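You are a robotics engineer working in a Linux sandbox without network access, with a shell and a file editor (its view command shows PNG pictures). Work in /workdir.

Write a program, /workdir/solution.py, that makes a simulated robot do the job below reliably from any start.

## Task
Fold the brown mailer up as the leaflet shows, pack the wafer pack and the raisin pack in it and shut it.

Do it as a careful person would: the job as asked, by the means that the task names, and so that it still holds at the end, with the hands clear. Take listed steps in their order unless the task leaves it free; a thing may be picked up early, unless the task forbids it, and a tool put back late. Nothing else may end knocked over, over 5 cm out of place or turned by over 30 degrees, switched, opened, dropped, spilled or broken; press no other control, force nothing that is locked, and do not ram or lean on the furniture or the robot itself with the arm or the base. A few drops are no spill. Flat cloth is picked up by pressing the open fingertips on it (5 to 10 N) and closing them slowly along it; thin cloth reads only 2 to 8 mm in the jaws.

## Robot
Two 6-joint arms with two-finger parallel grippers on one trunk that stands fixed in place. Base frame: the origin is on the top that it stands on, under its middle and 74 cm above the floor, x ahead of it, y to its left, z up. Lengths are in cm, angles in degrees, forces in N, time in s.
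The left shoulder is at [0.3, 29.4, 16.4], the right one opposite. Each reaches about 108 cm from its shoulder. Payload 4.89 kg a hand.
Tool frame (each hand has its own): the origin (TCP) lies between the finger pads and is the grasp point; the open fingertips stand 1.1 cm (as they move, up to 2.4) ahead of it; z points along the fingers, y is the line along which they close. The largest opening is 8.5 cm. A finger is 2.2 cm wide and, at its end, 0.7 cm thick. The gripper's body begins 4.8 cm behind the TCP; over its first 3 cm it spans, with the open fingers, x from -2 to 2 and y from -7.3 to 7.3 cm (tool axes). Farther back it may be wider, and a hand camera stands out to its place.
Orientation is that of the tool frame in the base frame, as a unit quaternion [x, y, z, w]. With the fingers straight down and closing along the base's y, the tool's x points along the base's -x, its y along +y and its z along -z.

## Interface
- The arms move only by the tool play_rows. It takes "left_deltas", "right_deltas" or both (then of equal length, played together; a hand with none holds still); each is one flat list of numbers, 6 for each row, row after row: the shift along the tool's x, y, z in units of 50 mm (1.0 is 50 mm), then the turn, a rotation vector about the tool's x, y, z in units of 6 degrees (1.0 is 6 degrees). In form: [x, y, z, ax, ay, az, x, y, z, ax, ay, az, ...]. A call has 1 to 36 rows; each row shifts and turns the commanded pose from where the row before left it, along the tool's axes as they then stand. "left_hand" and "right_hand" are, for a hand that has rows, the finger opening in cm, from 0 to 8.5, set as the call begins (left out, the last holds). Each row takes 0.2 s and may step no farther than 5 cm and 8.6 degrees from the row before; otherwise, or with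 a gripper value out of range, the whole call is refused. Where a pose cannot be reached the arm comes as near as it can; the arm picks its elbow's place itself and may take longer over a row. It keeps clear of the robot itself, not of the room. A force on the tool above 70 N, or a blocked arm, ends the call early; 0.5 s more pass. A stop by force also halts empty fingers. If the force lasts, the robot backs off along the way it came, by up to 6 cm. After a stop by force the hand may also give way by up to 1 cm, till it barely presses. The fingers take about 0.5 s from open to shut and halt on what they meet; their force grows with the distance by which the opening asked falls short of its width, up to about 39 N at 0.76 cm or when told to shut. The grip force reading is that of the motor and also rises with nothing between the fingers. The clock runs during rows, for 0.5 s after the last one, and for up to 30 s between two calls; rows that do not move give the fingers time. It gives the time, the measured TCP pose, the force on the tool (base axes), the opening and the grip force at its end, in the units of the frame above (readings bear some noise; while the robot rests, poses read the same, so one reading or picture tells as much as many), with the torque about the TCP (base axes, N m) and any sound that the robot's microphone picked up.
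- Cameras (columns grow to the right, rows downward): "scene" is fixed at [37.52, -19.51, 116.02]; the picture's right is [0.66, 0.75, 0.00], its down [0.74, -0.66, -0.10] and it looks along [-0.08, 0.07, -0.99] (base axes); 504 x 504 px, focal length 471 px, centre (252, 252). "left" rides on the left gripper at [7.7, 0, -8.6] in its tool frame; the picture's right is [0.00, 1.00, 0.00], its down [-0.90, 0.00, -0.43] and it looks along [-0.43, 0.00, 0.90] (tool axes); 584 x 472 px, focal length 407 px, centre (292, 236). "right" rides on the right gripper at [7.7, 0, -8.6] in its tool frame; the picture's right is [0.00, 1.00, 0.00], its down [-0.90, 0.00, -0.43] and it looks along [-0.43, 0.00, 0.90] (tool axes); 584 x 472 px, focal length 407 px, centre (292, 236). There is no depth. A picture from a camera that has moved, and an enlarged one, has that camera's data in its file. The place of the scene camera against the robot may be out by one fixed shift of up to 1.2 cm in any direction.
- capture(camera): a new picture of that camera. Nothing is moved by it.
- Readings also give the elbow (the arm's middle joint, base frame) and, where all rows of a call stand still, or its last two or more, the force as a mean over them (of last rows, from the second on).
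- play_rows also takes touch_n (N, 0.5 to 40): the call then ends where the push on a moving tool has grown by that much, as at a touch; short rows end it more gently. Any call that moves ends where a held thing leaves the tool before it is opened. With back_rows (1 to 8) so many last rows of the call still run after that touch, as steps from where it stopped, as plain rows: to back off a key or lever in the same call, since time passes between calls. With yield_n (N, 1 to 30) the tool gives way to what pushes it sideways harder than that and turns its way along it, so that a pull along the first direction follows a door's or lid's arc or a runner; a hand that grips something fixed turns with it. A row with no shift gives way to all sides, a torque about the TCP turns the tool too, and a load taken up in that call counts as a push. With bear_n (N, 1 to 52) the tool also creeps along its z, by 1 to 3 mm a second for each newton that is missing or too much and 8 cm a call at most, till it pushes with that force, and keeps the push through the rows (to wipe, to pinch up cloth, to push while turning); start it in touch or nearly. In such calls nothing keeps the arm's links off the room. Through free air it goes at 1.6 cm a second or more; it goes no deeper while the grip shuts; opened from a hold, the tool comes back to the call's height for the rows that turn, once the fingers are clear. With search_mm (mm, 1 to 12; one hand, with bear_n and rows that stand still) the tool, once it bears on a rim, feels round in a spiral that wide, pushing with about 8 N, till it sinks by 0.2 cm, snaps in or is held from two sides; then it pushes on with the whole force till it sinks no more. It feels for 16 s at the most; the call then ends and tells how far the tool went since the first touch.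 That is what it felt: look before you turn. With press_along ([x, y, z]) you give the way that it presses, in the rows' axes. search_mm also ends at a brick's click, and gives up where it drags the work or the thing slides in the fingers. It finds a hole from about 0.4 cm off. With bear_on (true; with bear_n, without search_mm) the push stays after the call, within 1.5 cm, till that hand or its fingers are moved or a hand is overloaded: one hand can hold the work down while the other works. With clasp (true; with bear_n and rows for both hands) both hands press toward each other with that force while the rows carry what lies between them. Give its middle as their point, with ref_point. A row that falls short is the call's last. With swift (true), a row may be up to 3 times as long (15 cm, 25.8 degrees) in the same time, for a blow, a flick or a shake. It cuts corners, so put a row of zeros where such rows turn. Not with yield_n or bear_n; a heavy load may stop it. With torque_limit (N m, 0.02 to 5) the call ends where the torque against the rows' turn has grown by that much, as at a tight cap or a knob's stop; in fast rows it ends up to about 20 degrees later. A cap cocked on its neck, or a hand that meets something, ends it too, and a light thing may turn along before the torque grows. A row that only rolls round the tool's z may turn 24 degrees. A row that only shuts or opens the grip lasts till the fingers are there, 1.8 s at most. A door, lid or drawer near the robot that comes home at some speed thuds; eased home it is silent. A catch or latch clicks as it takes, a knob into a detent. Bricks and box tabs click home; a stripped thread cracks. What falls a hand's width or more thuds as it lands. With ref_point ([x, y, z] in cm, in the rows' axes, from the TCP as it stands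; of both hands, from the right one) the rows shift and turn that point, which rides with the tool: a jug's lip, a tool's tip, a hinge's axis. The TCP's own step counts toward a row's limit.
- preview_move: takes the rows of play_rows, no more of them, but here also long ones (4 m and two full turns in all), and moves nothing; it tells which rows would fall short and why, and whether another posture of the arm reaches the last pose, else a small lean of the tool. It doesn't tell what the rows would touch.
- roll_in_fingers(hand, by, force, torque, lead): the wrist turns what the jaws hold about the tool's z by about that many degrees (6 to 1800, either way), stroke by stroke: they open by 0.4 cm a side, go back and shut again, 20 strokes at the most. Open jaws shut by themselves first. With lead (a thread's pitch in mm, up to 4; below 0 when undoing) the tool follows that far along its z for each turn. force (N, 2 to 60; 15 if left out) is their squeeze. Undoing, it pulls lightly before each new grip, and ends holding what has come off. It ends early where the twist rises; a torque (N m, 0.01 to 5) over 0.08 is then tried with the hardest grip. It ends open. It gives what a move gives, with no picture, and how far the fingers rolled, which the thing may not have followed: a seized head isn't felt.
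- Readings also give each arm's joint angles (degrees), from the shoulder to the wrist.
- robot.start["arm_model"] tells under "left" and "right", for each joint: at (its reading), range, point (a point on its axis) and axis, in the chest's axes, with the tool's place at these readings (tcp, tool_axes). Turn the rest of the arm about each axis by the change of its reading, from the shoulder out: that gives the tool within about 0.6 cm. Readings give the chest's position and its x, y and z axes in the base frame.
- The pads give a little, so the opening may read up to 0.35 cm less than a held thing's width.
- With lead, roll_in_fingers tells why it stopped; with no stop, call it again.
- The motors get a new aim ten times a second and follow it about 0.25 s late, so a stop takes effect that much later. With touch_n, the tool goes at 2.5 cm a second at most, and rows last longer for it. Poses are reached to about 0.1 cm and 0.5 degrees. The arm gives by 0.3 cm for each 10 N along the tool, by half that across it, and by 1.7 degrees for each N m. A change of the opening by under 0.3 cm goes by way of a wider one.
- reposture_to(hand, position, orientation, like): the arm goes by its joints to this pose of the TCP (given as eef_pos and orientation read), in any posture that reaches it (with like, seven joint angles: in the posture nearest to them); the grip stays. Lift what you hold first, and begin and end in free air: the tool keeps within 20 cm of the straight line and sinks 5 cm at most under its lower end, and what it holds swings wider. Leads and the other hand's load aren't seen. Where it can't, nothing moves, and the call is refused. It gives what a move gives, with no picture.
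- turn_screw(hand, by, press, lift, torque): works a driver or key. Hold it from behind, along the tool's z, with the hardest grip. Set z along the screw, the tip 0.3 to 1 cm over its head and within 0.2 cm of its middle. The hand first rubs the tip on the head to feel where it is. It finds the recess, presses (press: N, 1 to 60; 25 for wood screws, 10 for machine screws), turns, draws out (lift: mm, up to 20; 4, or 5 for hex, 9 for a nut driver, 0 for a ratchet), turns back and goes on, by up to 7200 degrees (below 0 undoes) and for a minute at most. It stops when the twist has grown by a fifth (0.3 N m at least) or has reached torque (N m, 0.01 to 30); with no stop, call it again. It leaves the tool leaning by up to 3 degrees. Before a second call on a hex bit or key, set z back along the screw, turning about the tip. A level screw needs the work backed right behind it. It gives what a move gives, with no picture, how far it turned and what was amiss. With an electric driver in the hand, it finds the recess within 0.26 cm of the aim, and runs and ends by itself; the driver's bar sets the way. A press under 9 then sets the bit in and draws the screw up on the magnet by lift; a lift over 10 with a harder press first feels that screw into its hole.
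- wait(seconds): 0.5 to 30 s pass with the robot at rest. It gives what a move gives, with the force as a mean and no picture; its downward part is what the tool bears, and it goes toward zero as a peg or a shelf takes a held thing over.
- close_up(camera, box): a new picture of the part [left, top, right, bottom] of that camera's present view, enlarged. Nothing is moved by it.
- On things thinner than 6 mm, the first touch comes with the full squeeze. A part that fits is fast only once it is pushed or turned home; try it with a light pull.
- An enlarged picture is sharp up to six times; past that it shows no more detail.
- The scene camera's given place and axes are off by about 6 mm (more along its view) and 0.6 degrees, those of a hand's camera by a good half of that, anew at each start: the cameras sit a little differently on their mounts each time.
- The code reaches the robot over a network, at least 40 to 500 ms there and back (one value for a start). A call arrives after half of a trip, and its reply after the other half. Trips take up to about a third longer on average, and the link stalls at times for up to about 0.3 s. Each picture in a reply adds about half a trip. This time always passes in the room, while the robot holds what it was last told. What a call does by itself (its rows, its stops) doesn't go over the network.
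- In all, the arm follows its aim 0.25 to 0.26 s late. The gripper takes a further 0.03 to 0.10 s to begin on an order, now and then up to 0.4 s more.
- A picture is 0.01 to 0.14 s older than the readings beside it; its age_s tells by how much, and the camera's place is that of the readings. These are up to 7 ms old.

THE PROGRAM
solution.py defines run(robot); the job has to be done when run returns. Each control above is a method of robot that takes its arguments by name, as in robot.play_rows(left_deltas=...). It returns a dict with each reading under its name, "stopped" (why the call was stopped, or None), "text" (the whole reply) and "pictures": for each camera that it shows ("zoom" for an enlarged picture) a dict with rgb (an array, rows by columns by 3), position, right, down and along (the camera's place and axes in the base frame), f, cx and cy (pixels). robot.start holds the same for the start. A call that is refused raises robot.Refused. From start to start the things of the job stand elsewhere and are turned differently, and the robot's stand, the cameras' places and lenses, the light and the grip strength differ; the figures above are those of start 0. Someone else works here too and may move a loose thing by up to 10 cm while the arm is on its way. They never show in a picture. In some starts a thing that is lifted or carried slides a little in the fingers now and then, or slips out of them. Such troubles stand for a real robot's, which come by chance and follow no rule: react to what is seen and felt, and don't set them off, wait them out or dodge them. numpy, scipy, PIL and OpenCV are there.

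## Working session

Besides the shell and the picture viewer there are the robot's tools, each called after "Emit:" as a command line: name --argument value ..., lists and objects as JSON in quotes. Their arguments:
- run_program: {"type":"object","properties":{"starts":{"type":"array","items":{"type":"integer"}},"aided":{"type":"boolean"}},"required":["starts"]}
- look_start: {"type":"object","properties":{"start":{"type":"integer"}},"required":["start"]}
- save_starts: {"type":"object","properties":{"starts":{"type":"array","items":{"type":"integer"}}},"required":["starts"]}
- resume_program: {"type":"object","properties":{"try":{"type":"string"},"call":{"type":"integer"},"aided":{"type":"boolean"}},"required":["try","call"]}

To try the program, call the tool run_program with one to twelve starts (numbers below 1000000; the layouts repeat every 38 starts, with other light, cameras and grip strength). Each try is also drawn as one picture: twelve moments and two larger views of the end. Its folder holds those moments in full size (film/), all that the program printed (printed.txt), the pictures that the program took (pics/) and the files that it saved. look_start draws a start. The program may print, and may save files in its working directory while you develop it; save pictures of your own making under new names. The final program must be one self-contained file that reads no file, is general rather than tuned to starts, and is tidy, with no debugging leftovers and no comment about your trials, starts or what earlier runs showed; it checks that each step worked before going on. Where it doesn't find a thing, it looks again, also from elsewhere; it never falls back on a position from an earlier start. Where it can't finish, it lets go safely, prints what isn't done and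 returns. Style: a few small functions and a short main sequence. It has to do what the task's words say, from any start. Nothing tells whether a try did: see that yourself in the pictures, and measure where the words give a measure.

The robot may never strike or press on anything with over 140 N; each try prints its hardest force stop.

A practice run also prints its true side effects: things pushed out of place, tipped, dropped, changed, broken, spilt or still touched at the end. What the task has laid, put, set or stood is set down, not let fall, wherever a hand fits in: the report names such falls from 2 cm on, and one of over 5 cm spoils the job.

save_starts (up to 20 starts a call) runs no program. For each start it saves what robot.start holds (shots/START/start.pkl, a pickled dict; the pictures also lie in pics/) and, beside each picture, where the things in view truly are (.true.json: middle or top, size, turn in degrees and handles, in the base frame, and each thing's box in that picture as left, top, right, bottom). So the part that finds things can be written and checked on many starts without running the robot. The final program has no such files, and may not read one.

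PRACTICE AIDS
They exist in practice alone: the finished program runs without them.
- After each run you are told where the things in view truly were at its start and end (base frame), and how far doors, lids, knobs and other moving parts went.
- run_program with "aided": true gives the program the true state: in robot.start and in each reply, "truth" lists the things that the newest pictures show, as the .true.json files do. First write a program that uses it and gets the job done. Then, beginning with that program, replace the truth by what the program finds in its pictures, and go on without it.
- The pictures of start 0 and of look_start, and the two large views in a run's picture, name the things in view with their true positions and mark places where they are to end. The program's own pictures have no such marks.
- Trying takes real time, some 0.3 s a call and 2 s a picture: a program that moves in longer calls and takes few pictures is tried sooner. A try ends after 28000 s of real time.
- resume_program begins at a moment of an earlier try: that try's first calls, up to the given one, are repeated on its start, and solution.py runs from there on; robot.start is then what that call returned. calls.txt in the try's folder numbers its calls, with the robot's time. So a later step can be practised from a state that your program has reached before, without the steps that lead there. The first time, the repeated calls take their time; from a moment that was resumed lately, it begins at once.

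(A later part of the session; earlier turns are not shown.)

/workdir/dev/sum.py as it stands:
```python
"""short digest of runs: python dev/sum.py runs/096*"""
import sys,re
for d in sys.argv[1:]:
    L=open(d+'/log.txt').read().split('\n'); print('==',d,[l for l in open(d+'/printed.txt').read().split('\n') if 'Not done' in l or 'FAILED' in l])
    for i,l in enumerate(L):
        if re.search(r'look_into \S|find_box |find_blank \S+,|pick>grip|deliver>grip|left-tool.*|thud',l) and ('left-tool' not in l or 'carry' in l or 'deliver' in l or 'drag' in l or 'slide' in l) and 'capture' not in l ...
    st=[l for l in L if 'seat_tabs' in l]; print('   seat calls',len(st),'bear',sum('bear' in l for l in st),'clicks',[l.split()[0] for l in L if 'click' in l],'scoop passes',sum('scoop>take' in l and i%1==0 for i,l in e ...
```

Emit:
run_program --starts '[251,253,219,220,221,222,223,224,225,226,228,229]'

```text
start 251: the program ran to its end; ended at 949 s after 417 calls; force stops 1, the hardest at 70 N; side effects: none; picture: runs/099_start251/film.png
truly, at the start (base frame, cm): brown mailer middle [15.1, 5.6, 0.2], turned 68.0 degrees; wafer pack middle [0.9, -26.5, 0.9], turned -56.0 degrees; brown mailer inside top [14.8, 5.7, 0.3], turned 68.0 degrees; raisin pack middle [20.6, 37.6, 0.9], turned -91.0 degrees
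truly, at the end (base frame, cm): brown mailer middle [24.9, 4.1, 0.2], turned 65.0 degrees; brown mailer right wall top middle [28.7, 12.3, 6.5], turned to 89.8 degrees (shut 90.0, open 0.0); brown mailer right back ear middle [25.6, 13.7, 3.4], turned to 89.4 degrees (shut 90.0, open 0.0); brown mailer right outer wall middle [28.9, 12.6, 3.3], turned to 89.5 degrees (shut 90.0, open 0.0); brown mailer right lid wing middle [27.6, 11.5, 4.1], turned to 97.9 degrees (shut 90.0, open 0.0); brown mailer right inner wall middle [28.6, 11.9, 3.4], turned to 89.5 degrees (shut 90.0, open 0.0); brown mailer right front ear middle [31.8, 10.8, 3.4], turned to 89.4 degrees (shut 90.0, open 0.0); brown mailer lid middle [24.2, 4.4, 6.4], turned to 95.4 degrees (shut 90.0, open 0.0)
truly, parts that move: brown mailer right inner wall turns from 90 (shut) to 0 (open) degrees: 0 at the start, -0.1 to 137.5 on the way, 89.5 at the end; brown mailer right wall top turns from 90 (shut) to 0 (open) degrees: 0 at the start, -0.1 to 91.6 on the way, 89.8 at the end; brown mailer right front ear turns from 90 (shut) to 0 (open) degrees: -0 at the start, -70.6 to 157.4 on the way, 89.4 at the end; brown mailer right outer wall turns from 90 (shut) to 0 (open) degrees: -0 at the start, -0 to 90.5 on the way, 89.5 at the end; brown mailer right back ear turns from 90 (shut) to 0 (open) degrees: 0 at the start, -60.3 to 156 on the way, 89.4 at the end; brown mailer front wall turns from 90 (shut) to 0 (open) degrees: 0 at the start, 0 to 160.5 on the way, 84.5 at the end; brown mailer right lid wing turns from 90 (shut) to 0 (open) degrees: 0 at the start, 0 to 170.2 on the way, 97.9 at the end; brown mailer back wall turns from 90 (shut) to 0 (open) degrees: -0 at the start, -0 to 155.6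 on the way, 84.8 at the end
   ! 75 ['scoop', 'bear_on_edge'] stopped in row 2 (right hand): the force on the tool passed its limit at 70 N (the readings are from after the stop); the commanded pose is now the measured one

start 253: the program ran to its end; ended at 972 s after 409 calls; force stops 0; side effects: none; picture: runs/099_start253/film.png
truly, at the start (base frame, cm): brown mailer middle [24.4, 2.2, 0.2], turned 116.0 degrees; wafer pack middle [15.3, -26.8, 0.9], turned 129.0 degrees; brown mailer inside top [24.0, 2.0, 0.3], turned 116.0 degrees; raisin pack middle [28.5, 36.5, 0.9], turned -52.0 degrees; brown mailer left front ear middle [37.2, -4.4, 0.2], turned to -0.0 degrees (shut 90.0, open 0.0); brown mailer left inner wall middle [32.8, -15.3, 0.2], turned to 0.0 degrees (shut 90.0, open 0.0); brown mailer left wall top middle [31.3, -12.2, 0.2], turned to 0.0 degrees (shut 90.0, open 0.0); brown mailer left outer wall middle [29.8, -9.0, 0.2], turned to -0.0 degrees (shut 90.0, open 0.0); brown mailer front wall middle [32.3, 6.0, 0.2], turned to 0.0 degrees (shut 90.0, open 0.0); brown mailer left back ear middle [21.6, -11.9, 0.2], turned to 0.0 degrees (shut 90.0, open 0.0); brown mailer right front ear middle [27.2, 16.3, 0.2], turned to -0.0 degrees (shut 90.0, open 0.0)
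truly, at the end (base frame, cm): brown mailer middle [25.4, 3.9, 0.2], turned 66.0 degrees; brown mailer right wall top middle [29.1, 12.1, 6.5], turned to 90.3 degrees (shut 90.0, open 0.0); brown mailer right back ear middle [26.0, 13.5, 3.4], turned to 89.5 degrees (shut 90.0, open 0.0); brown mailer right outer wall middle [29.3, 12.4, 3.3], turned to 89.5 degrees (shut 90.0, open 0.0); brown mailer right inner wall middle [29.0, 11.7, 3.4], turned to 89.0 degrees (shut 90.0, open 0.0); brown mailer right front ear middle [32.1, 10.8, 3.3], turned to 89.5 degrees (shut 90.0, open 0.0); brown mailer lid middle [24.7, 4.2, 6.4], turned to 95.3 degrees (shut 90.0, open 0.0)
truly, parts that move: brown mailer left front ear turns from 90 (shut) to 0 (open) degrees: -0 at the start, -69.7 to 136.9 on the way, 89.5 at the end; brown mailer left inner wall turns from 90 (shut) to 0 (open) degrees: 0 at the start, 0 to 129.7 on the way, 90 at the end; brown mailer left wall top turns from 90 (shut) to 0 (open) degrees: 0 at the start, -1.3 to 90.8 on the way, 89.4 at the end; brown mailer left outer wall turns from 90 (shut) to 0 (open) degrees: -0 at the start, -2.9 to 90.5 on the way, 89.5 at the end; brown mailer front wall turns from 90 (shut) to 0 (open) degrees: 0 at the start, 0 to 160.1 on the way, 87.8 at the end; brown mailer left back ear turns from 90 (shut) to 0 (open) degrees: 0 at the start, -68.2 to 172 on the way, 89.4 at the end; brown mailer right front ear turns from 90 (shut) to 0 (open) degrees: -0 at the start, -69.7 to 148.1 on the way, 89.5 at the end; brown mailer right inner wall turns from 90 (shut) to 0 (open) degrees: 0 at the start, -0.1 to 138 on the way, 89 at the end

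start 219: the program ran to its end; ended at 832 s after 402 calls; force stops 0; side effects: none; picture: runs/099_start219/film.png
truly, at the start (base frame, cm): brown mailer middle [24.9, 11.2, 0.2], turned 88.0 degrees; wafer pack middle [7.1, -21.7, 0.9], turned 42.0 degrees; brown mailer inside top [24.5, 11.3, 0.3], turned 88.0 degrees; raisin pack middle [19.8, 40.1, 0.9], turned 130.0 degrees; brown mailer front wall middle [33.6, 10.9, 0.2], turned to 0.0 degrees (shut 90.0, open 0.0); brown mailer left front ear middle [33.0, -0.6, 0.2], turned to -0.0 degrees (shut 90.0, open 0.0); brown mailer right front ear middle [34.0, 22.4, 0.2], turned to -0.0 degrees (shut 90.0, open 0.0); brown mailer left outer wall middle [24.3, -1.2, 0.2], turned to -0.0 degrees (shut 90.0, open 0.0); brown mailer left wall top middle [24.2, -4.7, 0.2], turned to 0.0 degrees (shut 90.0, open 0.0); brown mailer left inner wall middle [24.0, -8.1, 0.2], turned to 0.0 degrees (shut 90.0, open 0.0); brown mailer right outer wall middle [25.4, 23.7, 0.2], turned to -0.0 degrees (shut 90.0, open 0.0); brown mailer right wall top middle [25.5, 27.2, 0.2], turned to 0.0 degrees (shut 90.0, open 0.0); brown mailer back wall middle [16.1, 11.6, 0.2], turned to -0.0 degrees (shut 90.0, open 0.0); brown mailer left back ear middle [15.7, 0.1, 0.2], turned to 0.0 degrees (shut 90.0, open 0.0); brown mailer right inner wall middle [25.7, 30.6, 0.2], turned to 0.0 degrees (shut 90.0, open 0.0)
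truly, at the end (base frame, cm): brown mailer middle [25.0, 4.2, 0.2], turned 65.0 degrees; brown mailer right wall top middle [28.8, 12.3, 6.5], turned to 90.8 degrees (shut 90.0, open 0.0); brown mailer right back ear middle [25.7, 13.8, 3.4], turned to 89.4 degrees (shut 90.0, open 0.0); brown mailer right outer wall middle [29.0, 12.6, 3.3], turned to 89.5 degrees (shut 90.0, open 0.0); brown mailer right lid wing middle [27.8, 11.6, 4.2], turned to 97.3 degrees (shut 90.0, open 0.0); brown mailer right inner wall middle [28.7, 12.0, 3.3], turned to 88.6 degrees (shut 90.0, open 0.0); brown mailer right front ear middle [31.9, 10.9, 3.4], turned to 89.4 degrees (shut 90.0, open 0.0); brown mailer lid middle [24.4, 4.5, 6.5], turned to 94.7 degrees (shut 90.0, open 0.0)
truly, parts that move: brown mailer front wall turns from 90 (shut) to 0 (open) degrees: 0 at the start, 0 to 161 on the way, 84.8 at the end; brown mailer left front ear turns from 90 (shut) to 0 (open) degrees: -0 at the start, -72.2 to 150.7 on the way, 89.4 at the end; brown mailer right front ear turns from 90 (shut) to 0 (open) degrees: -0 at the start, -72.2 to 157.4 on the way, 89.4 at the end; brown mailer left outer wall turns from 90 (shut) to 0 (open) degrees: -0 at the start, -0.1 to 90.5 on the way, 89.5 at the end; brown mailer left wall top turns from 90 (shut) to 0 (open) degrees: 0 at the start, -1.4 to 90.6 on the way, 89.2 at the end; brown mailer left inner wall turns from 90 (shut) to 0 (open) degrees: 0 at the start, 0 to 132.9 on the way, 90.1 at the end; brown mailer right outer wall turns from 90 (shut) to 0 (open) degrees: -0 at the start, -0.1 to 90.5 on the way, 89.5 at the end; brown mailer right wall top turns from 90 (shut) to 0 (open) degrees: 0 at the start, 0 to 92.5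 on the way, 90.8 at the end

start 220: the program ran to its end; ended at 752 s after 371 calls; force stops 0; side effects: none; picture: runs/099_start220/film.png
truly, at the start (base frame, cm): brown mailer middle [18.6, 10.0, 0.2], turned 75.0 degrees; wafer pack middle [13.8, -21.3, 0.9], turned 91.0 degrees; brown mailer inside top [18.2, 10.1, 0.3], turned 75.0 degrees; raisin pack middle [21.0, 42.4, 0.9], turned 91.0 degrees; brown mailer front wall middle [27.0, 7.8, 0.2], turned to 0.0 degrees (shut 90.0, open 0.0); brown mailer left front ear middle [24.1, -3.3, 0.2], turned to -0.0 degrees (shut 90.0, open 0.0); brown mailer right front ear middle [29.8, 19.0, 0.2], turned to -0.0 degrees (shut 90.0, open 0.0); brown mailer left outer wall middle [15.4, -2.1, 0.2], turned to -0.0 degrees (shut 90.0, open 0.0); brown mailer right outer wall middle [21.7, 22.1, 0.2], turned to -0.0 degrees (shut 90.0, open 0.0); brown mailer left wall top middle [14.5, -5.4, 0.2], turned to 0.0 degrees (shut 90.0, open 0.0); brown mailer right wall top middle [22.6, 25.5, 0.2], turned to 0.0 degrees (shut 90.0, open 0.0); brown mailer left inner wall middle [13.7, -8.8, 0.2], turned to 0.0 degrees (shut 90.0, open 0.0); brown mailer right inner wall middle [23.4, 28.8, 0.2], turned to 0.0 degrees (shut 90.0, open 0.0)
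truly, at the end (base frame, cm): brown mailer middle [25.1, 4.2, 0.2], turned 64.0 degrees; brown mailer right wall top middle [29.0, 12.4, 6.5], turned to 90.9 degrees (shut 90.0, open 0.0); brown mailer right back ear middle [25.9, 13.8, 3.4], turned to 89.5 degrees (shut 90.0, open 0.0); brown mailer right outer wall middle [29.1, 12.7, 3.3], turned to 89.5 degrees (shut 90.0, open 0.0); brown mailer right inner wall middle [28.8, 12.0, 3.3], turned to 88.4 degrees (shut 90.0, open 0.0); brown mailer right front ear middle [32.1, 10.9, 3.4], turned to 89.4 degrees (shut 90.0, open 0.0); brown mailer lid middle [24.4, 4.5, 6.4], turned to 95.5 degrees (shut 90.0, open 0.0)
truly, parts that move: brown mailer front wall turns from 90 (shut) to 0 (open) degrees: 0 at the start, 0 to 159.1 on the way, 84.7 at the end; brown mailer left front ear turns from 90 (shut) to 0 (open) degrees: -0 at the start, -65.1 to 151.8 on the way, 89.4 at the end; brown mailer right front ear turns from 90 (shut) to 0 (open) degrees: -0 at the start, -65.1 to 154 on the way, 89.4 at the end; brown mailer left outer wall turns from 90 (shut) to 0 (open) degrees: -0 at the start, -0.1 to 90.5 on the way, 89.5 at the end; brown mailer right outer wall turns from 90 (shut) to 0 (open) degrees: -0 at the start, -0 to 90.5 on the way, 89.5 at the end; brown mailer left wall top turns from 90 (shut) to 0 (open) degrees: 0 at the start, -1.3 to 88.7 on the way, 87.2 at the end; brown mailer right wall top turns from 90 (shut) to 0 (open) degrees: 0 at the start, 0 to 92.5 on the way, 90.9 at the end; brown mailer left inner wall turns from 90 (shut) to 0 (open) degrees: 0 at the start, 0 to 131.2 on the way, 92.1 at the end

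start 221: the program ran to its end; ended at 650 s after 324 calls; force stops 1, the hardest at 70 N; side effects: none; picture: runs/099_start221/film.png
truly, at the start (base frame, cm): brown mailer middle [24.1, -3.3, 0.2], turned 82.0 degrees; wafer pack middle [27.8, -35.1, 0.9], turned 61.0 degrees; brown mailer inside top [23.7, -3.2, 0.3], turned 82.0 degrees; raisin pack middle [18.7, 28.5, 0.9], turned 177.0 degrees; brown mailer left front ear middle [31.0, -15.9, 0.2], turned to -0.0 degrees (shut 90.0, open 0.0); brown mailer right front ear middle [34.3, 6.9, 0.2], turned to -0.0 degrees (shut 90.0, open 0.0); brown mailer left inner wall middle [21.3, -22.5, 0.2], turned to 0.0 degrees (shut 90.0, open 0.0); brown mailer left wall top middle [21.8, -19.1, 0.2], turned to 0.0 degrees (shut 90.0, open 0.0); brown mailer left outer wall middle [22.3, -15.6, 0.2], turned to -0.0 degrees (shut 90.0, open 0.0); brown mailer right inner wall middle [26.9, 16.0, 0.2], turned to 0.0 degrees (shut 90.0, open 0.0); brown mailer front wall middle [32.8, -4.5, 0.2], turned to 0.0 degrees (shut 90.0, open 0.0); brown mailer right wall top middle [26.4, 12.6, 0.2], turned to 0.0 degrees (shut 90.0, open 0.0); brown mailer right outer wall middle [25.9, 9.1, 0.2], turned to -0.0 degrees (shut 90.0, open 0.0)
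truly, at the end (base frame, cm): brown mailer middle [24.9, 4.2, 0.2], turned 65.0 degrees; wafer pack middle [25.6, 4.4, 1.2], turned 65.0 degrees; brown mailer inside top [24.6, 4.4, 0.3], turned 65.0 degrees; raisin pack middle [28.0, 45.4, 0.9], turned 120.0 degrees; brown mailer tuck flap middle [16.6, 8.2, 18.6], turned to 60.3 degrees (shut 90.0, open 0.0); brown mailer left lid wing middle [15.7, -0.2, 12.4], turned to 96.9 degrees (shut 90.0, open 0.0); brown mailer right lid wing middle [22.5, 14.2, 12.4], turned to 97.1 degrees (shut 90.0, open 0.0); brown mailer lid middle [17.2, 7.9, 11.4], turned to -20.1 degrees (shut 90.0, open 0.0); brown mailer left wall top middle [21.1, -3.9, 6.5], turned to 89.2 degrees (shut 90.0, open 0.0); brown mailer right wall top middle [28.8, 12.4, 6.4], turned to 91.3 degrees (shut 90.0, open 0.0); brown mailer front wall middle [30.3, 1.7, 3.3], turned to 84.8 degrees (shut 90.0, open 0.0); brown mailer left front ear middle [24.2, -5.4, 3.4], turned to 89.4 degrees (shut 90.0, open 0.0); brown mailer left inner wall middle [21.2, -3.6, 3.4], turned to 90.1 degrees (shut 90.0, open 0.0); brown mailer back wall middle [19.6, 6.8, 3.3], turned to 84.9 degrees (shut 90.0, open 0.0); brown mailer left outer wall middle [20.9, -4.2, 3.3], turned to 89.5 degrees (shut 90.0, open 0.0); brown mailer right front ear middle [31.9, 10.9, 3.4], turned to 89.4 degrees (shut 90.0, open 0.0)
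truly, parts that move: brown mailer left front ear turns from 90 (shut) to 0 (open) degrees: -0 at the start, -70.1 to 154.2 on the way, 89.4 at the end; brown mailer right front ear turns from 90 (shut) to 0 (open) degrees: -0 at the start, -70.1 to 155 on the way, 89.4 at the end; brown mailer left inner wall turns from 90 (shut) to 0 (open) degrees: 0 at the start, -0.1 to 131 on the way, 90.1 at the end; brown mailer left wall top turns from 90 (shut) to 0 (open) degrees: 0 at the start, -1.5 to 90.5 on the way, 89.2 at the end; brown mailer left outer wall turns from 90 (shut) to 0 (open) degrees: -0 at the start, -0.1 to 90.5 on the way, 89.5 at the end; brown mailer right inner wall turns from 90 (shut) to 0 (open) degrees: 0 at the start, 0 to 137.3 on the way, 88 at the end; brown mailer front wall turns from 90 (shut) to 0 (open) degrees: 0 at the start, 0 to 160.3 on the way, 84.8 at the end; brown mailer right wall top turns from 90 (shut) to 0 (open) degrees: 0 at the start, 0 to 92.8 on the way, 91.3 at the end
   ! 321 ['pack_box', 'push_back'] stopped in row 3 (right hand): the force on the tool passed its limit at 70 N (the readings are from after the stop); the commanded pose is now the measured one
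FAILED at call 321 Failure('stopped in row 3 (right hand): the force on the tool passed its limit at 70 N (the readings are from after the stop); the commanded pose is now the measured one') @ pack_box:1195>push_back:1186>go:326>play:319>check:22
Not done: packing it, shutting it (stopped in row 3 (right hand): the force on the tool passed its limit at 70 N (the readings are from after the stop); the commanded pose is now the measured one)

start 222: the program ran to its end; ended at 849 s after 428 calls; force stops 0; side effects: none; picture: runs/099_start222/film.png
truly, at the start (base frame, cm): brown mailer middle [20.1, -4.6, 0.2], turned 98.0 degrees; wafer pack middle [-0.3, -29.1, 0.9], turned -40.0 degrees; brown mailer inside top [19.7, -4.6, 0.3], turned 98.0 degrees; raisin pack middle [2.2, 27.4, 0.9], turned -69.0 degrees
truly, at the end (base frame, cm): brown mailer middle [25.0, 4.2, 0.2], turned 64.0 degrees; brown mailer right wall top middle [29.0, 12.4, 6.5], turned to 89.7 degrees (shut 90.0, open 0.0); brown mailer right back ear middle [25.8, 13.9, 3.4], turned to 89.4 degrees (shut 90.0, open 0.0); brown mailer right outer wall middle [29.1, 12.7, 3.3], turned to 89.5 degrees (shut 90.0, open 0.0); brown mailer right inner wall middle [28.8, 12.0, 3.4], turned to 89.7 degrees (shut 90.0, open 0.0); brown mailer right front ear middle [32.1, 10.9, 3.4], turned to 89.4 degrees (shut 90.0, open 0.0); brown mailer lid middle [24.3, 4.6, 6.4], turned to 96.2 degrees (shut 90.0, open 0.0)
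truly, parts that move: brown mailer right inner wall turns from 90 (shut) to 0 (open) degrees: 0 at the start, 0 to 138.3 on the way, 89.7 at the end; brown mailer right front ear turns from 90 (shut) to 0 (open) degrees: -0 at the start, -63.7 to 164.7 on the way, 89.4 at the end; brown mailer right wall top turns from 90 (shut) to 0 (open) degrees: 0 at the start, -0.1 to 91.9 on the way, 89.7 at the end; brown mailer right outer wall turns from 90 (shut) to 0 (open) degrees: -0 at the start, -0.1 to 90.4 on the way, 89.5 at the end; brown mailer right back ear turns from 90 (shut) to 0 (open) degrees: 0 at the start, -67.6 to 149.8 on the way, 89.4 at the end; brown mailer front wall turns from 90 (shut) to 0 (open) degrees: 0 at the start, 0 to 158.8 on the way, 84.1 at the end; brown mailer left inner wall turns from 90 (shut) to 0 (open) degrees: 0 at the start, 0 to 131.5 on the way, 91.4 at the end; brown mailer left wall top turns from 90 (shut) to 0 (open) degrees: 0 at the start, -1.4 to 89.3 on the way, 88 at the end
   ! 19 ['view', 'travel'] right hand out of reach, approached as far as the arm can: row 18 (row 18: the arm would meet the robot's body; short by 1.3 cm and 0.0 degrees)
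   ! 20 ['view', 'travel'] right hand out of reach, approached as far as the arm can: row 1 (row 1: the arm would meet the robot's body; short by 1.7 cm and 0.0 degrees)
   ! 309 ['view', 'travel'] right hand out of reach, approached as far as the arm can: row 17 (row 17: the arm would meet the robot's body; short by 3.0 cm and 1.0 degrees)
   ! 310 ['view', 'travel'] right hand out of reach, approached as far as the arm can: row 2 (row 2: the arm would meet the robot's body; short by 4.2 cm and 2.0 degrees)

start 223: the program ran to its end; ended at 591 s after 284 calls; force stops 0; side effects: none; picture: runs/099_start223/film.png
truly, at the start (base frame, cm): brown mailer middle [0.9, 17.6, 0.2], turned -107.0 degrees; wafer pack middle [29.2, 49.3, 0.9], turned 37.0 degrees; raisin pack middle [7.9, -20.4, 0.9], turned 50.0 degrees; mailer leaflet middle [46.0, 3.1, 13.3], turned -89.0 degrees
truly, at the end (base frame, cm): brown mailer middle [20.0, 2.0, 0.2], turned 139.0 degrees; wafer pack middle [29.2, 49.3, 0.9], turned 37.0 degrees; brown mailer inside top [19.8, 1.7, 0.3], turned 139.0 degrees; raisin pack middle [28.4, -45.4, 0.9], turned -90.0 degrees; brown mailer tuck flap middle [14.7, -4.2, 19.0], turned to 54.7 degrees (shut 90.0, open 0.0); brown mailer lid middle [15.0, -3.9, 11.6], turned to -19.7 degrees (shut 90.0, open 0.0); brown mailer left lid wing middle [22.3, -7.4, 12.4], turned to 98.6 degrees (shut 90.0, open 0.0); brown mailer right lid wing middle [6.9, 2.9, 11.6], turned to -1.9 degrees (shut 90.0, open 0.0); brown mailer right wall top middle [13.2, 7.9, 6.5], turned to 90.4 degrees (shut 90.0, open 0.0); brown mailer left wall top middle [26.9, -3.9, 6.4], turned to 92.5 degrees (shut 90.0, open 0.0); brown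 mailer right front ear middle [15.4, 10.5, 3.4], turned to 89.5 degrees (shut 90.0, open 0.0); brown mailer back wall middle [16.3, -2.3, 3.3], turned to 88.7 degrees (shut 90.0, open 0.0); brown mailer front wall middle [23.9, 6.5, 3.3], turned to 85.2 degrees (shut 90.0, open 0.0); brown mailer right outer wall middle [12.9, 8.1, 3.3], turned to 89.5 degrees (shut 90.0, open 0.0); brown mailer right inner wall middle [13.5, 7.7, 3.4], turned to 88.9 degrees (shut 90.0, open 0.0); brown mailer left inner wall middle [26.6, -3.6, 3.3], turned to 86.9 degrees (shut 90.0, open 0.0)
truly, parts that move: brown mailer left outer wall turns from 90 (shut) to 0 (open) degrees: -0 at the start, -0.1 to 90.5 on the way, 89.5 at the end; brown mailer left inner wall turns from 90 (shut) to 0 (open) degrees: 0 at the start, 0 to 138.5 on the way, 86.9 at the end; brown mailer left front ear turns from 90 (shut) to 0 (open) degrees: -0 at the start, -71.3 to 158 on the way, 89.5 at the end; brown mailer lid turns from 90 (shut) to 0 (open) degrees: -0 at the start, -44.6 to 8.9 on the way, -19.7 at the end; brown mailer back wall turns from 90 (shut) to 0 (open) degrees: -0 at the start, -0 to 155.4 on the way, 88.7 at the end; brown mailer right lid wing turns from 90 (shut) to 0 (open) degrees: 0 at the start, -2.5 to 0.7 on the way, -1.9 at the end; brown mailer right back ear turns from 90 (shut) to 0 (open) degrees: 0 at the start, -59.7 to 167.5 on the way, 89.5 at the end; brown mailer left lid wing turns from 90 (shut) to 0 (open) degrees: 0 at the start, 0 to 172 on the way, 98.6 at the end
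   ! 261 ['press', 'bear'] left hand out of reach, approached as far as the arm can: row 2 (row 2: the arm would meet the robot's body; short by 0.0 cm and 0.0 degrees)
   ! 277 ['fold_tuck_flap'] stopped in row 2 (left hand): the arm was blocked (arm near the robot's body); the commanded pose is now the measured one
   ! 278 ['fold_tuck_flap', 'press'] stopped in row 1 (left hand): the arm was blocked (arm near the robot's body); the commanded pose is now the measured one
FAILED at call 278 Failure("stopped in row 1 (left hand): the arm was blocked (arm near the robot's body); the commanded pose is now the measured one") @ fold_box:1213>fold_tuck_flap:1107>go:326>play:320>press:361>go:326>play:319>check:22
Not done: folding the mailer, packing it, shutting it (stopped in row 1 (left hand): the arm was blocked (arm near the robot's body); the commanded pose is now the measured one)

start 224: the program ran to its end; ended at 852 s after 434 calls; force stops 0; side effects: none; picture: runs/099_start224/film.png
truly, at the start (base frame, cm): brown mailer middle [16.9, -11.1, 0.2], turned 110.0 degrees; wafer pack middle [15.7, -62.7, 0.9], turned -44.0 degrees; brown mailer inside top [16.6, -11.3, 0.3], turned 110.0 degrees; raisin pack middle [23.0, 13.1, 0.9], turned 12.0 degrees; brown mailer front wall middle [25.2, -8.1, 0.2], turned to 0.0 degrees (shut 90.0, open 0.0); brown mailer left front ear middle [29.1, -18.9, 0.2], turned to -0.0 degrees (shut 90.0, open 0.0); brown mailer left outer wall middle [21.3, -22.8, 0.2], turned to -0.0 degrees (shut 90.0, open 0.0); brown mailer right outer wall middle [12.6, 0.6, 0.2], turned to -0.0 degrees (shut 90.0, open 0.0); brown mailer left wall top middle [22.5, -26.1, 0.2], turned to 0.0 degrees (shut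 90.0, open 0.0); brown mailer left inner wall middle [23.7, -29.3, 0.2], turned to 0.0 degrees (shut 90.0, open 0.0); brown mailer back wall middle [8.7, -14.2, 0.2], turned to -0.0 degrees (shut 90.0, open 0.0)
truly, at the end (base frame, cm): brown mailer middle [24.8, 4.3, 0.2], turned 64.0 degrees; brown mailer right wall top middle [28.8, 12.4, 6.5], turned to 90.7 degrees (shut 90.0, open 0.0); brown mailer right outer wall middle [28.9, 12.7, 3.3], turned to 89.5 degrees (shut 90.0, open 0.0); brown mailer right inner wall middle [28.6, 12.0, 3.3], turned to 88.7 degrees (shut 90.0, open 0.0); brown mailer right front ear middle [31.8, 10.8, 3.4], turned to 89.4 degrees (shut 90.0, open 0.0); brown mailer lid middle [24.2, 4.5, 6.5], turned to 93.3 degrees (shut 90.0, open 0.0)
truly, parts that move: brown mailer front wall turns from 90 (shut) to 0 (open) degrees: 0 at the start, 0 to 160 on the way, 84.7 at the end; brown mailer left front ear turns from 90 (shut) to 0 (open) degrees: -0 at the start, -68.7 to 153.7 on the way, 89.4 at the end; brown mailer left outer wall turns from 90 (shut) to 0 (open) degrees: -0 at the start, -0.1 to 90.5 on the way, 89.5 at the end; brown mailer right outer wall turns from 90 (shut) to 0 (open) degrees: -0 at the start, -0.1 to 90.5 on the way, 89.5 at the end; brown mailer left wall top turns from 90 (shut) to 0 (open) degrees: 0 at the start, -1.4 to 89.9 on the way, 88.4 at the end; brown mailer left inner wall turns from 90 (shut) to 0 (open) degrees: 0 at the start, 0 to 131.5 on the way, 90.9 at the end; brown mailer back wall turns from 90 (shut) to 0 (open) degrees: -0 at the start, -0 to 155.8 on the way, 86.1 at the end; brown mailer left back ear turns from 90 (shut) to 0 (open) degrees: 0 at the start, -60.9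 to 158 on the way, 89.5 at the end

start 225: the program ran to its end; ended at 707 s after 333 calls; force stops 1, the hardest at 70 N; side effects: none; picture: runs/099_start225/film.png
truly, at the start (base frame, cm): brown mailer middle [7.6, 18.0, 0.2], turned -62.0 degrees; wafer pack middle [23.8, 54.4, 0.9], turned 173.0 degrees; brown mailer inside top [8.0, 18.2, 0.3], turned -62.0 degrees; raisin pack middle [27.4, -16.0, 0.9], turned 150.0 degrees; mailer leaflet middle [47.1, 7.4, 13.3], turned -96.0 degrees; brown mailer right lid wing middle [28.0, 16.8, 0.2], turned to 0.0 degrees (shut 90.0, open 0.0); brown mailer right back ear middle [20.6, 11.9, 0.2], turned to 0.0 degrees (shut 90.0, open 0.0); brown mailer tuck flap middle [30.4, 30.0, 0.2], turned to -0.0 degrees (shut 90.0, open 0.0); brown mailer lid middle [23.0, 26.1, 0.2], turned to -0.0 degrees (shut 90.0, open 0.0); brown mailer right inner wall middle [16.7, 0.8, 0.2], turned to 0.0 degrees (shut 90.0, open 0.0); brown mailer right wall top middle [15.1, 3.9, 0.2], turned to 0.0 degrees (shut 90.0, open 0.0); brown mailer right outer wall middle [13.4, 7.0, 0.2], turned to -0.0 degrees (shut 90.0, open 0.0); brown mailer back wall middle [15.4, 22.1, 0.2], turned to -0.0 degrees (shut 90.0, open 0.0)
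truly, at the end (base frame, cm): brown mailer middle [21.8, -4.2, 0.2], turned 113.0 degrees; wafer pack middle [22.3, -4.5, 1.2], turned 115.0 degrees; brown mailer inside top [21.5, -4.3, 0.3], turned 113.0 degrees; raisin pack middle [28.3, -45.2, 0.9], turned -150.0 degrees; brown mailer tuck flap middle [13.4, -7.8, 18.6], turned to 61.6 degrees (shut 90.0, open 0.0); brown mailer right lid wing middle [12.9, 0.6, 12.4], turned to 97.5 degrees (shut 90.0, open 0.0); brown mailer left lid wing middle [19.0, -14.0, 12.4], turned to 97.1 degrees (shut 90.0, open 0.0); brown mailer lid middle [14.1, -7.5, 11.4], turned to -22.6 degrees (shut 90.0, open 0.0); brown mailer right wall top middle [18.3, 4.1, 6.5], turned to 89.3 degrees (shut 90.0, open 0.0); brown mailer left wall top middle [25.3, -12.5, 6.4], turned to 91.5 degrees (shut 90.0, open 0.0); brown mailer front wall middle [27.3, -1.9, 3.3], turned to 85.4 degrees (shut 90.0, open 0.0); brown mailer back wall middle [16.4, -6.5, 3.3], turned to 86.7 degrees (shut 90.0, open 0.0); brown mailer right inner wall middle [18.5, 3.8, 3.4], turned to 90.1 degrees (shut 90.0, open 0.0); brown mailer right front ear middle [21.4, 5.4, 3.4], turned to 89.5 degrees (shut 90.0, open 0.0); brown mailer right outer wall middle [18.2, 4.4, 3.3], turned to 89.5 degrees (shut 90.0, open 0.0); brown mailer left inner wall middle [25.2, -12.1, 3.3], turned to 87.9 degrees (shut 90.0, open 0.0)
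truly, parts that move: brown mailer right lid wing turns from 90 (shut) to 0 (open) degrees: 0 at the start, -1.2 to 172 on the way, 97.5 at the end; brown mailer right back ear turns from 90 (shut) to 0 (open) degrees: 0 at the start, -64.6 to 165.2 on the way, 89.5 at the end; brown mailer tuck flap turns from 90 (shut) to 0 (open) degrees: -0 at the start, -19.9 to 112.2 on the way, 61.6 at the end; brown mailer lid turns from 90 (shut) to 0 (open) degrees: -0 at the start, -45.5 to 6.6 on the way, -22.6 at the end; brown mailer right inner wall turns from 90 (shut) to 0 (open) degrees: 0 at the start, 0 to 133.6 on the way, 90.1 at the end; brown mailer right wall top turns from 90 (shut) to 0 (open) degrees: 0 at the start, -1.3 to 90.7 on the way, 89.3 at the end; brown mailer right outer wall turns from 90 (shut) to 0 (open) degrees: -0 at the start, -0 to 90.5 on the way, 89.5 at the end; brown mailer back wall turns from 90 (shut) to 0 (open) degrees: -0 at the start, -0 to 157 on the way, 86.7 at the end
   ! 330 ['pack_box', 'push_back'] stopped in row 5 (left hand): the force on the tool passed its limit at 70 N (the readings are from after the stop); the commanded pose is now the measured one
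FAILED at call 330 Failure('stopped in row 5 (left hand): the force on the tool passed its limit at 70 N (the readings are from after the stop); the commanded pose is now the measured one') @ pack_box:1195>push_back:1185>go:326>play:319>check:22
Not done: packing it, shutting it (stopped in row 5 (left hand): the force on the tool passed its limit at 70 N (the readings are from after the stop); the commanded pose is now the measured one)

start 226: the program ran to its end; ended at 907 s after 422 calls; force stops 0; side effects: none; picture: runs/099_start226/film.png
truly, at the start (base frame, cm): brown mailer middle [12.8, -6.9, 0.2], turned -96.0 degrees; wafer pack middle [13.1, 26.3, 0.9], turned 158.0 degrees; brown mailer inside top [13.2, -6.9, 0.3], turned -96.0 degrees; raisin pack middle [20.6, -40.7, 0.9], turned 24.0 degrees; mailer leaflet middle [52.6, -10.2, 13.3], turned -101.0 degrees; brown mailer tuck flap middle [38.3, -9.7, 0.2], turned to -0.0 degrees (shut 90.0, open 0.0); brown mailer left lid wing middle [31.3, 1.6, 0.2], turned to 0.0 degrees (shut 90.0, open 0.0); brown mailer lid middle [30.1, -8.8, 0.2], turned to -0.0 degrees (shut 90.0, open 0.0); brown mailer left back ear middle [22.6, 3.6, 0.2], turned to 0.0 degrees (shut 90.0, open 0.0); brown mailer right lid wing middle [29.0, -19.3, 0.2], turned to 0.0 degrees (shut 90.0, open 0.0); brown mailer back wall middle [21.5, -7.9, 0.2], turned to -0.0 degrees (shut 90.0, open 0.0); brown mailer right back ear middle [20.1, -19.3, 0.2], turned to 0.0 degrees (shut 90.0, open 0.0); brown mailer left outer wall middle [14.1, 5.5, 0.2], turned to -0.0 degrees (shut 90.0, open 0.0); brown mailer left wall top middle [14.5, 9.0, 0.2], turned to 0.0 degrees (shut 90.0, open 0.0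)
truly, at the end (base frame, cm): brown mailer middle [21.5, -4.3, 0.2], turned 114.0 degrees; wafer pack middle [19.1, -5.1, 1.2], turned 115.0 degrees; brown mailer left wall top middle [25.2, -12.6, 6.4], turned to 91.7 degrees (shut 90.0, open 0.0); brown mailer left outer wall middle [25.3, -12.9, 3.3], turned to 89.5 degrees (shut 90.0, open 0.0); brown mailer left lid wing middle [24.4, -11.7, 4.2], turned to 97.5 degrees (shut 90.0, open 0.0); brown mailer left front ear middle [28.3, -11.2, 3.4], turned to 89.5 degrees (shut 90.0, open 0.0); brown mailer left inner wall middle [25.0, -12.3, 3.3], turned to 87.6 degrees (shut 90.0, open 0.0); mailer leaflet middle [52.6, -10.2, 13.3], turned -101.0 degrees; brown mailer lid middle [21.2, -4.5, 6.5], turned to 90.9 degrees (shut 90.0, open 0.0)
truly, parts that move: brown mailer tuck flap turns from 90 (shut) to 0 (open) degrees: -0 at the start, -20.3 to 111 on the way, 87.7 at the end; brown mailer left lid wing turns from 90 (shut) to 0 (open) degrees: 0 at the start, 0 to 172 on the way, 97.5 at the end; brown mailer lid turns from 90 (shut) to 0 (open) degrees: -0 at the start, -44.9 to 91 on the way, 90.9 at the end; brown mailer left back ear turns from 90 (shut) to 0 (open) degrees: 0 at the start, -61.7 to 156.3 on the way, 89.5 at the end; brown mailer right lid wing turns from 90 (shut) to 0 (open) degrees: 0 at the start, 0 to 172 on the way, 98.9 at the end; brown mailer back wall turns from 90 (shut) to 0 (open) degrees: -0 at the start, -0.1 to 156.1 on the way, 88.1 at the end; brown mailer right back ear turns from 90 (shut) to 0 (open) degrees: 0 at the start, -61.7 to 164.7 on the way, 89.5 at the end; brown mailer left outer wall turns from 90 (shut) to 0 (open) degrees: -0 at the start,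 -0 to 90.5 on the way, 89.5 at the end
   ! 233 ['seat_tabs', 'grip'] left hand out of reach, approached as far as the arm can: row 1 (row 1: the arm can't take that pose from this posture; short by 0.0 cm and 3.0 degrees)

start 228: the program ran to its end; ended at 769 s after 377 calls; force stops 0; side effects: none; picture: runs/099_start228/film.png
truly, at the start (base frame, cm): brown mailer middle [20.1, -4.2, 0.2], turned 116.0 degrees; wafer pack middle [24.1, -45.0, 0.9], turned 150.0 degrees; brown mailer inside top [19.8, -4.4, 0.3], turned 116.0 degrees; raisin pack middle [14.6, 26.0, 0.9], turned 54.0 degrees; brown mailer front wall middle [28.0, -0.4, 0.2], turned to 0.0 degrees (shut 90.0, open 0.0); brown mailer left front ear middle [33.0, -10.7, 0.2], turned to -0.0 degrees (shut 90.0, open 0.0)
truly, at the end (base frame, cm): brown mailer middle [24.9, 4.1, 0.2], turned 65.0 degrees; brown mailer right wall top middle [28.7, 12.3, 6.5], turned to 89.0 degrees (shut 90.0, open 0.0); brown mailer right back ear middle [25.6, 13.8, 3.4], turned to 89.4 degrees (shut 90.0, open 0.0); brown mailer right outer wall middle [28.9, 12.6, 3.3], turned to 89.5 degrees (shut 90.0, open 0.0); brown mailer right lid wing middle [27.6, 11.6, 4.1], turned to 97.4 degrees (shut 90.0, open 0.0); brown mailer right inner wall middle [28.6, 12.0, 3.4], turned to 90.3 degrees (shut 90.0, open 0.0); brown mailer right front ear middle [31.8, 10.8, 3.4], turned to 89.4 degrees (shut 90.0, open 0.0); brown mailer lid middle [24.2, 4.5, 6.4], turned to 95.4 degrees (shut 90.0, open 0.0)
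truly, parts that move: brown mailer front wall turns from 90 (shut) to 0 (open) degrees: 0 at the start, 0 to 159.3 on the way, 84.5 at the end; brown mailer left front ear turns from 90 (shut) to 0 (open) degrees: -0 at the start, -65.7 to 150.2 on the way, 89.4 at the end; brown mailer right front ear turns from 90 (shut) to 0 (open) degrees: -0 at the start, -65.7 to 154.4 on the way, 89.4 at the end; brown mailer right inner wall turns from 90 (shut) to 0 (open) degrees: 0 at the start, -0.1 to 137.2 on the way, 90.3 at the end; brown mailer right wall top turns from 90 (shut) to 0 (open) degrees: 0 at the start, -0.1 to 91.2 on the way, 89 at the end; brown mailer right outer wall turns from 90 (shut) to 0 (open) degrees: -0 at the start, -0.1 to 90.4 on the way, 89.5 at the end; brown mailer right back ear turns from 90 (shut) to 0 (open) degrees: 0 at the start, -67.2 to 160.3 on the way, 89.4 at the end; brown mailer left inner wall turns from 90 (shut) to 0 (open) degrees: 0 at the start, 0 to 131.9 on the way, 93 at the end

start 229: the program ran to its end; ended at 794 s after 385 calls; force stops 0; side effects: none; picture: runs/099_start229/film.png
truly, at the start (base frame, cm): brown mailer middle [21.0, 3.2, 0.2], turned 86.0 degrees; wafer pack middle [19.1, -32.2, 0.9], turned 162.0 degrees; brown mailer inside top [20.6, 3.2, 0.3], turned 86.0 degrees; raisin pack middle [12.1, 28.7, 0.9], turned 75.0 degrees; brown mailer left front ear middle [28.7, -9.0, 0.2], turned to -0.0 degrees (shut 90.0, open 0.0); brown mailer front wall middle [29.7, 2.5, 0.2], turned to 0.0 degrees (shut 90.0, open 0.0)
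truly, at the end (base frame, cm): brown mailer middle [24.9, 4.1, 0.2], turned 65.0 degrees; brown mailer right wall top middle [28.7, 12.2, 6.5], turned to 89.3 degrees (shut 90.0, open 0.0); brown mailer right outer wall middle [28.8, 12.5, 3.3], turned to 89.5 degrees (shut 90.0, open 0.0); brown mailer right inner wall middle [28.5, 11.9, 3.4], turned to 90.0 degrees (shut 90.0, open 0.0); brown mailer right front ear middle [31.8, 10.8, 3.4], turned to 89.4 degrees (shut 90.0, open 0.0); brown mailer lid middle [24.3, 4.3, 6.4], turned to 94.7 degrees (shut 90.0, open 0.0)
truly, parts that move: brown mailer left front ear turns from 90 (shut) to 0 (open) degrees: -0 at the start, -71.9 to 151.6 on the way, 89.4 at the end; brown mailer front wall turns from 90 (shut) to 0 (open) degrees: 0 at the start, 0 to 160.8 on the way, 84.6 at the end; brown mailer right inner wall turns from 90 (shut) to 0 (open) degrees: 0 at the start, 0 to 136.9 on the way, 90 at the end; brown mailer right wall top turns from 90 (shut) to 0 (open) degrees: 0 at the start, 0 to 91.4 on the way, 89.3 at the end; brown mailer right front ear turns from 90 (shut) to 0 (open) degrees: -0 at the start, -71.9 to 152.7 on the way, 89.4 at the end; brown mailer right outer wall turns from 90 (shut) to 0 (open) degrees: -0 at the start, -0.1 to 90.5 on the way, 89.5 at the end; brown mailer right back ear turns from 90 (shut) to 0 (open) degrees: 0 at the start, -59.8 to 161.2 on the way, 89.5 at the end; brown mailer right lid wing turns from 90 (shut) to 0 (open) degrees: 0 at the start, 0 to 172 on the way, 97.4 at the end
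```

```bash
cd /workdir; python dev/sum.py runs/099* | grep -v "pick>grip\|deliver>grip\|find_blank"; wc -l /tmp/fz/a.txt; grep -v " ok " /tmp/fz/a.txt | cut -c1-330
```

```text
== runs/099_start219 []
   = look_into 0.40,-0.10
   343 deliver>carry   r:27.9,23.8,5.2 F0,-0,0 o5.56/0 | !! left-tool 9
   = look_into None
   = look_into -0.38,-1.94
   = find_box 25.00,4.00,65.00 114.24
   = find_box 25.00,4.00,65.00 0.0
   seat calls 25 bear 7 clicks ['185', '241'] scoop passes 4 nudges 0
== runs/099_start220 []
   = look_into 0.28,-0.28
   = look_into -0.25,-1.76
   = find_box 25.00,4.00,65.00 114.76
   = find_box 25.00,4.00,65.00 0.0
   seat calls 21 bear 4 clicks ['185', '242'] scoop passes 4 nudges 0
== runs/099_start221 ["FAILED at call 321 Failure('stopped in row 3 (right hand): the force on the tool passed its limit at 70 N (the readings are from after the stop); the commanded pose is now the measured one') @ pack_box:1195>push_back:1186>go:326>play:319>check:22", 'Not done: packing it, shutting it (stopped in row 3 (right hand): the force on the tool passed its limit at 70 N (the readings are from after the stop); the commanded pose is now the measured one)']
   = look_into 0.72,-0.42
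   seat calls 28 bear 6 clicks ['187', '243'] scoop passes 4 nudges 0
== runs/099_start222 []
   = look_into 0.10,-0.72
   = look_into -0.05,-1.67
   = find_box 25.00,4.00,65.00 116.4
   = find_box 25.00,4.00,65.00 0.0
   seat calls 42 bear 18 clicks ['181', '247'] scoop passes 4 nudges 0
== runs/099_start223 ['FAILED at call 278 Failure("stopped in row 1 (left hand): the arm was blocked (arm near the robot\'s body); the commanded pose is now the measured one") @ fold_box:1213>fold_tuck_flap:1107>go:326>play:320>press:361>go:326>play:319>check:22', "Not done: folding the mailer, packing it, shutting it (stopped in row 1 (left hand): the arm was blocked (arm near the robot's body); the commanded pose is now the measured one)"]
   seat calls 18 bear 4 clicks ['196', '251'] scoop passes 4 nudges 0
== runs/099_start224 []
   = look_into -0.07,-0.39
   357 lay>carry   l:28.5,45.4,4.5 F-0,-0,-0 o3.81/0 | !! left-tool 2
   = look_into 0.05,-1.54
   = find_box 25.00,4.00,65.00 110.8
   = find_box 25.00,4.00,65.00 0.0
   seat calls 30 bear 8 clicks ['181', '236'] scoop passes 4 nudges 0
== runs/099_start225 ["FAILED at call 330 Failure('stopped in row 5 (left hand): the force on the tool passed its limit at 70 N (the readings are from after the stop); the commanded pose is now the measured one') @ pack_box:1195>push_back:1185>go:326>play:319>check:22", 'Not done: packing it, shutting it (stopped in row 5 (left hand): the force on the tool passed its limit at 70 N (the readings are from after the stop); the commanded pose is now the measured one)']
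   = look_into -0.85,-0.12
   seat calls 22 bear 5 clicks ['196', '252'] scoop passes 4 nudges 0
== runs/099_start226 []
   = look_into -0.28,0.11
   = look_into -0.02,-1.70
   = find_box 21.50,-4.00,115.00 110.44
   = find_box 21.50,-4.00,115.00 0.0
   seat calls 24 bear 6 clicks ['232', '291'] scoop passes 4 nudges 1
== runs/099_start228 []
   = look_into 0.40,-0.37
   = look_into 0.38,-1.79
   = find_box 25.00,4.00,65.00 115.56
   = find_box 25.00,4.00,65.00 0.0
   seat calls 35 bear 12 clicks ['167', '228'] scoop passes 4 nudges 0
== runs/099_start229 []
   = look_into 0.39,-0.03
   = look_into -0.22,-1.91
   = find_box 25.00,4.00,65.00 112.48
   = find_box 25.00,4.00,65.00 0.0
   seat calls 28 bear 10 clicks ['194', '253'] scoop passes 4 nudges 0
== runs/099_start251 []
   = look_into 0.06,-0.05
   = look_into -0.35,-1.57
   = find_box 25.00,4.00,65.00 115.6
   = find_box 25.00,4.00,65.00 10.240000000000002
   seat calls 27 bear 9 clicks ['199', '258'] scoop passes 4 nudges 0
== runs/099_start253 []
   = look_into 0.02,0.44
   = look_into -0.08,-1.97
   = find_box 25.00,4.00,65.00 114.36
   = find_box 25.00,4.00,65.00 0.0
   seat calls 21 bear 7 clicks ['190', '245'] scoop passes 4 nudges 0
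129 /tmp/fz/a.txt
54 FAIL there is no way to take the raisin pack @run>fetch>drag>drag_blank>park>move_pack>chk x-25..71 58s 24 calls cpu 7 [22,5,71 | 16,-23,-16 | 4,31,153] DRAGl(-1,5)@3/54 wP:l30 | 
70 FAIL there is no way to take the wafer pack @run>pack>pack_box>put_in>move_pack>chk x-27..67 566s 212 calls cpu 9 [20,-3,94 | -1,-32,-119 | 2,27,-129] DRAGl(-1,5)@6/54 rP:l42 | raise_back_wall>overbend:l:other=-2.0
```

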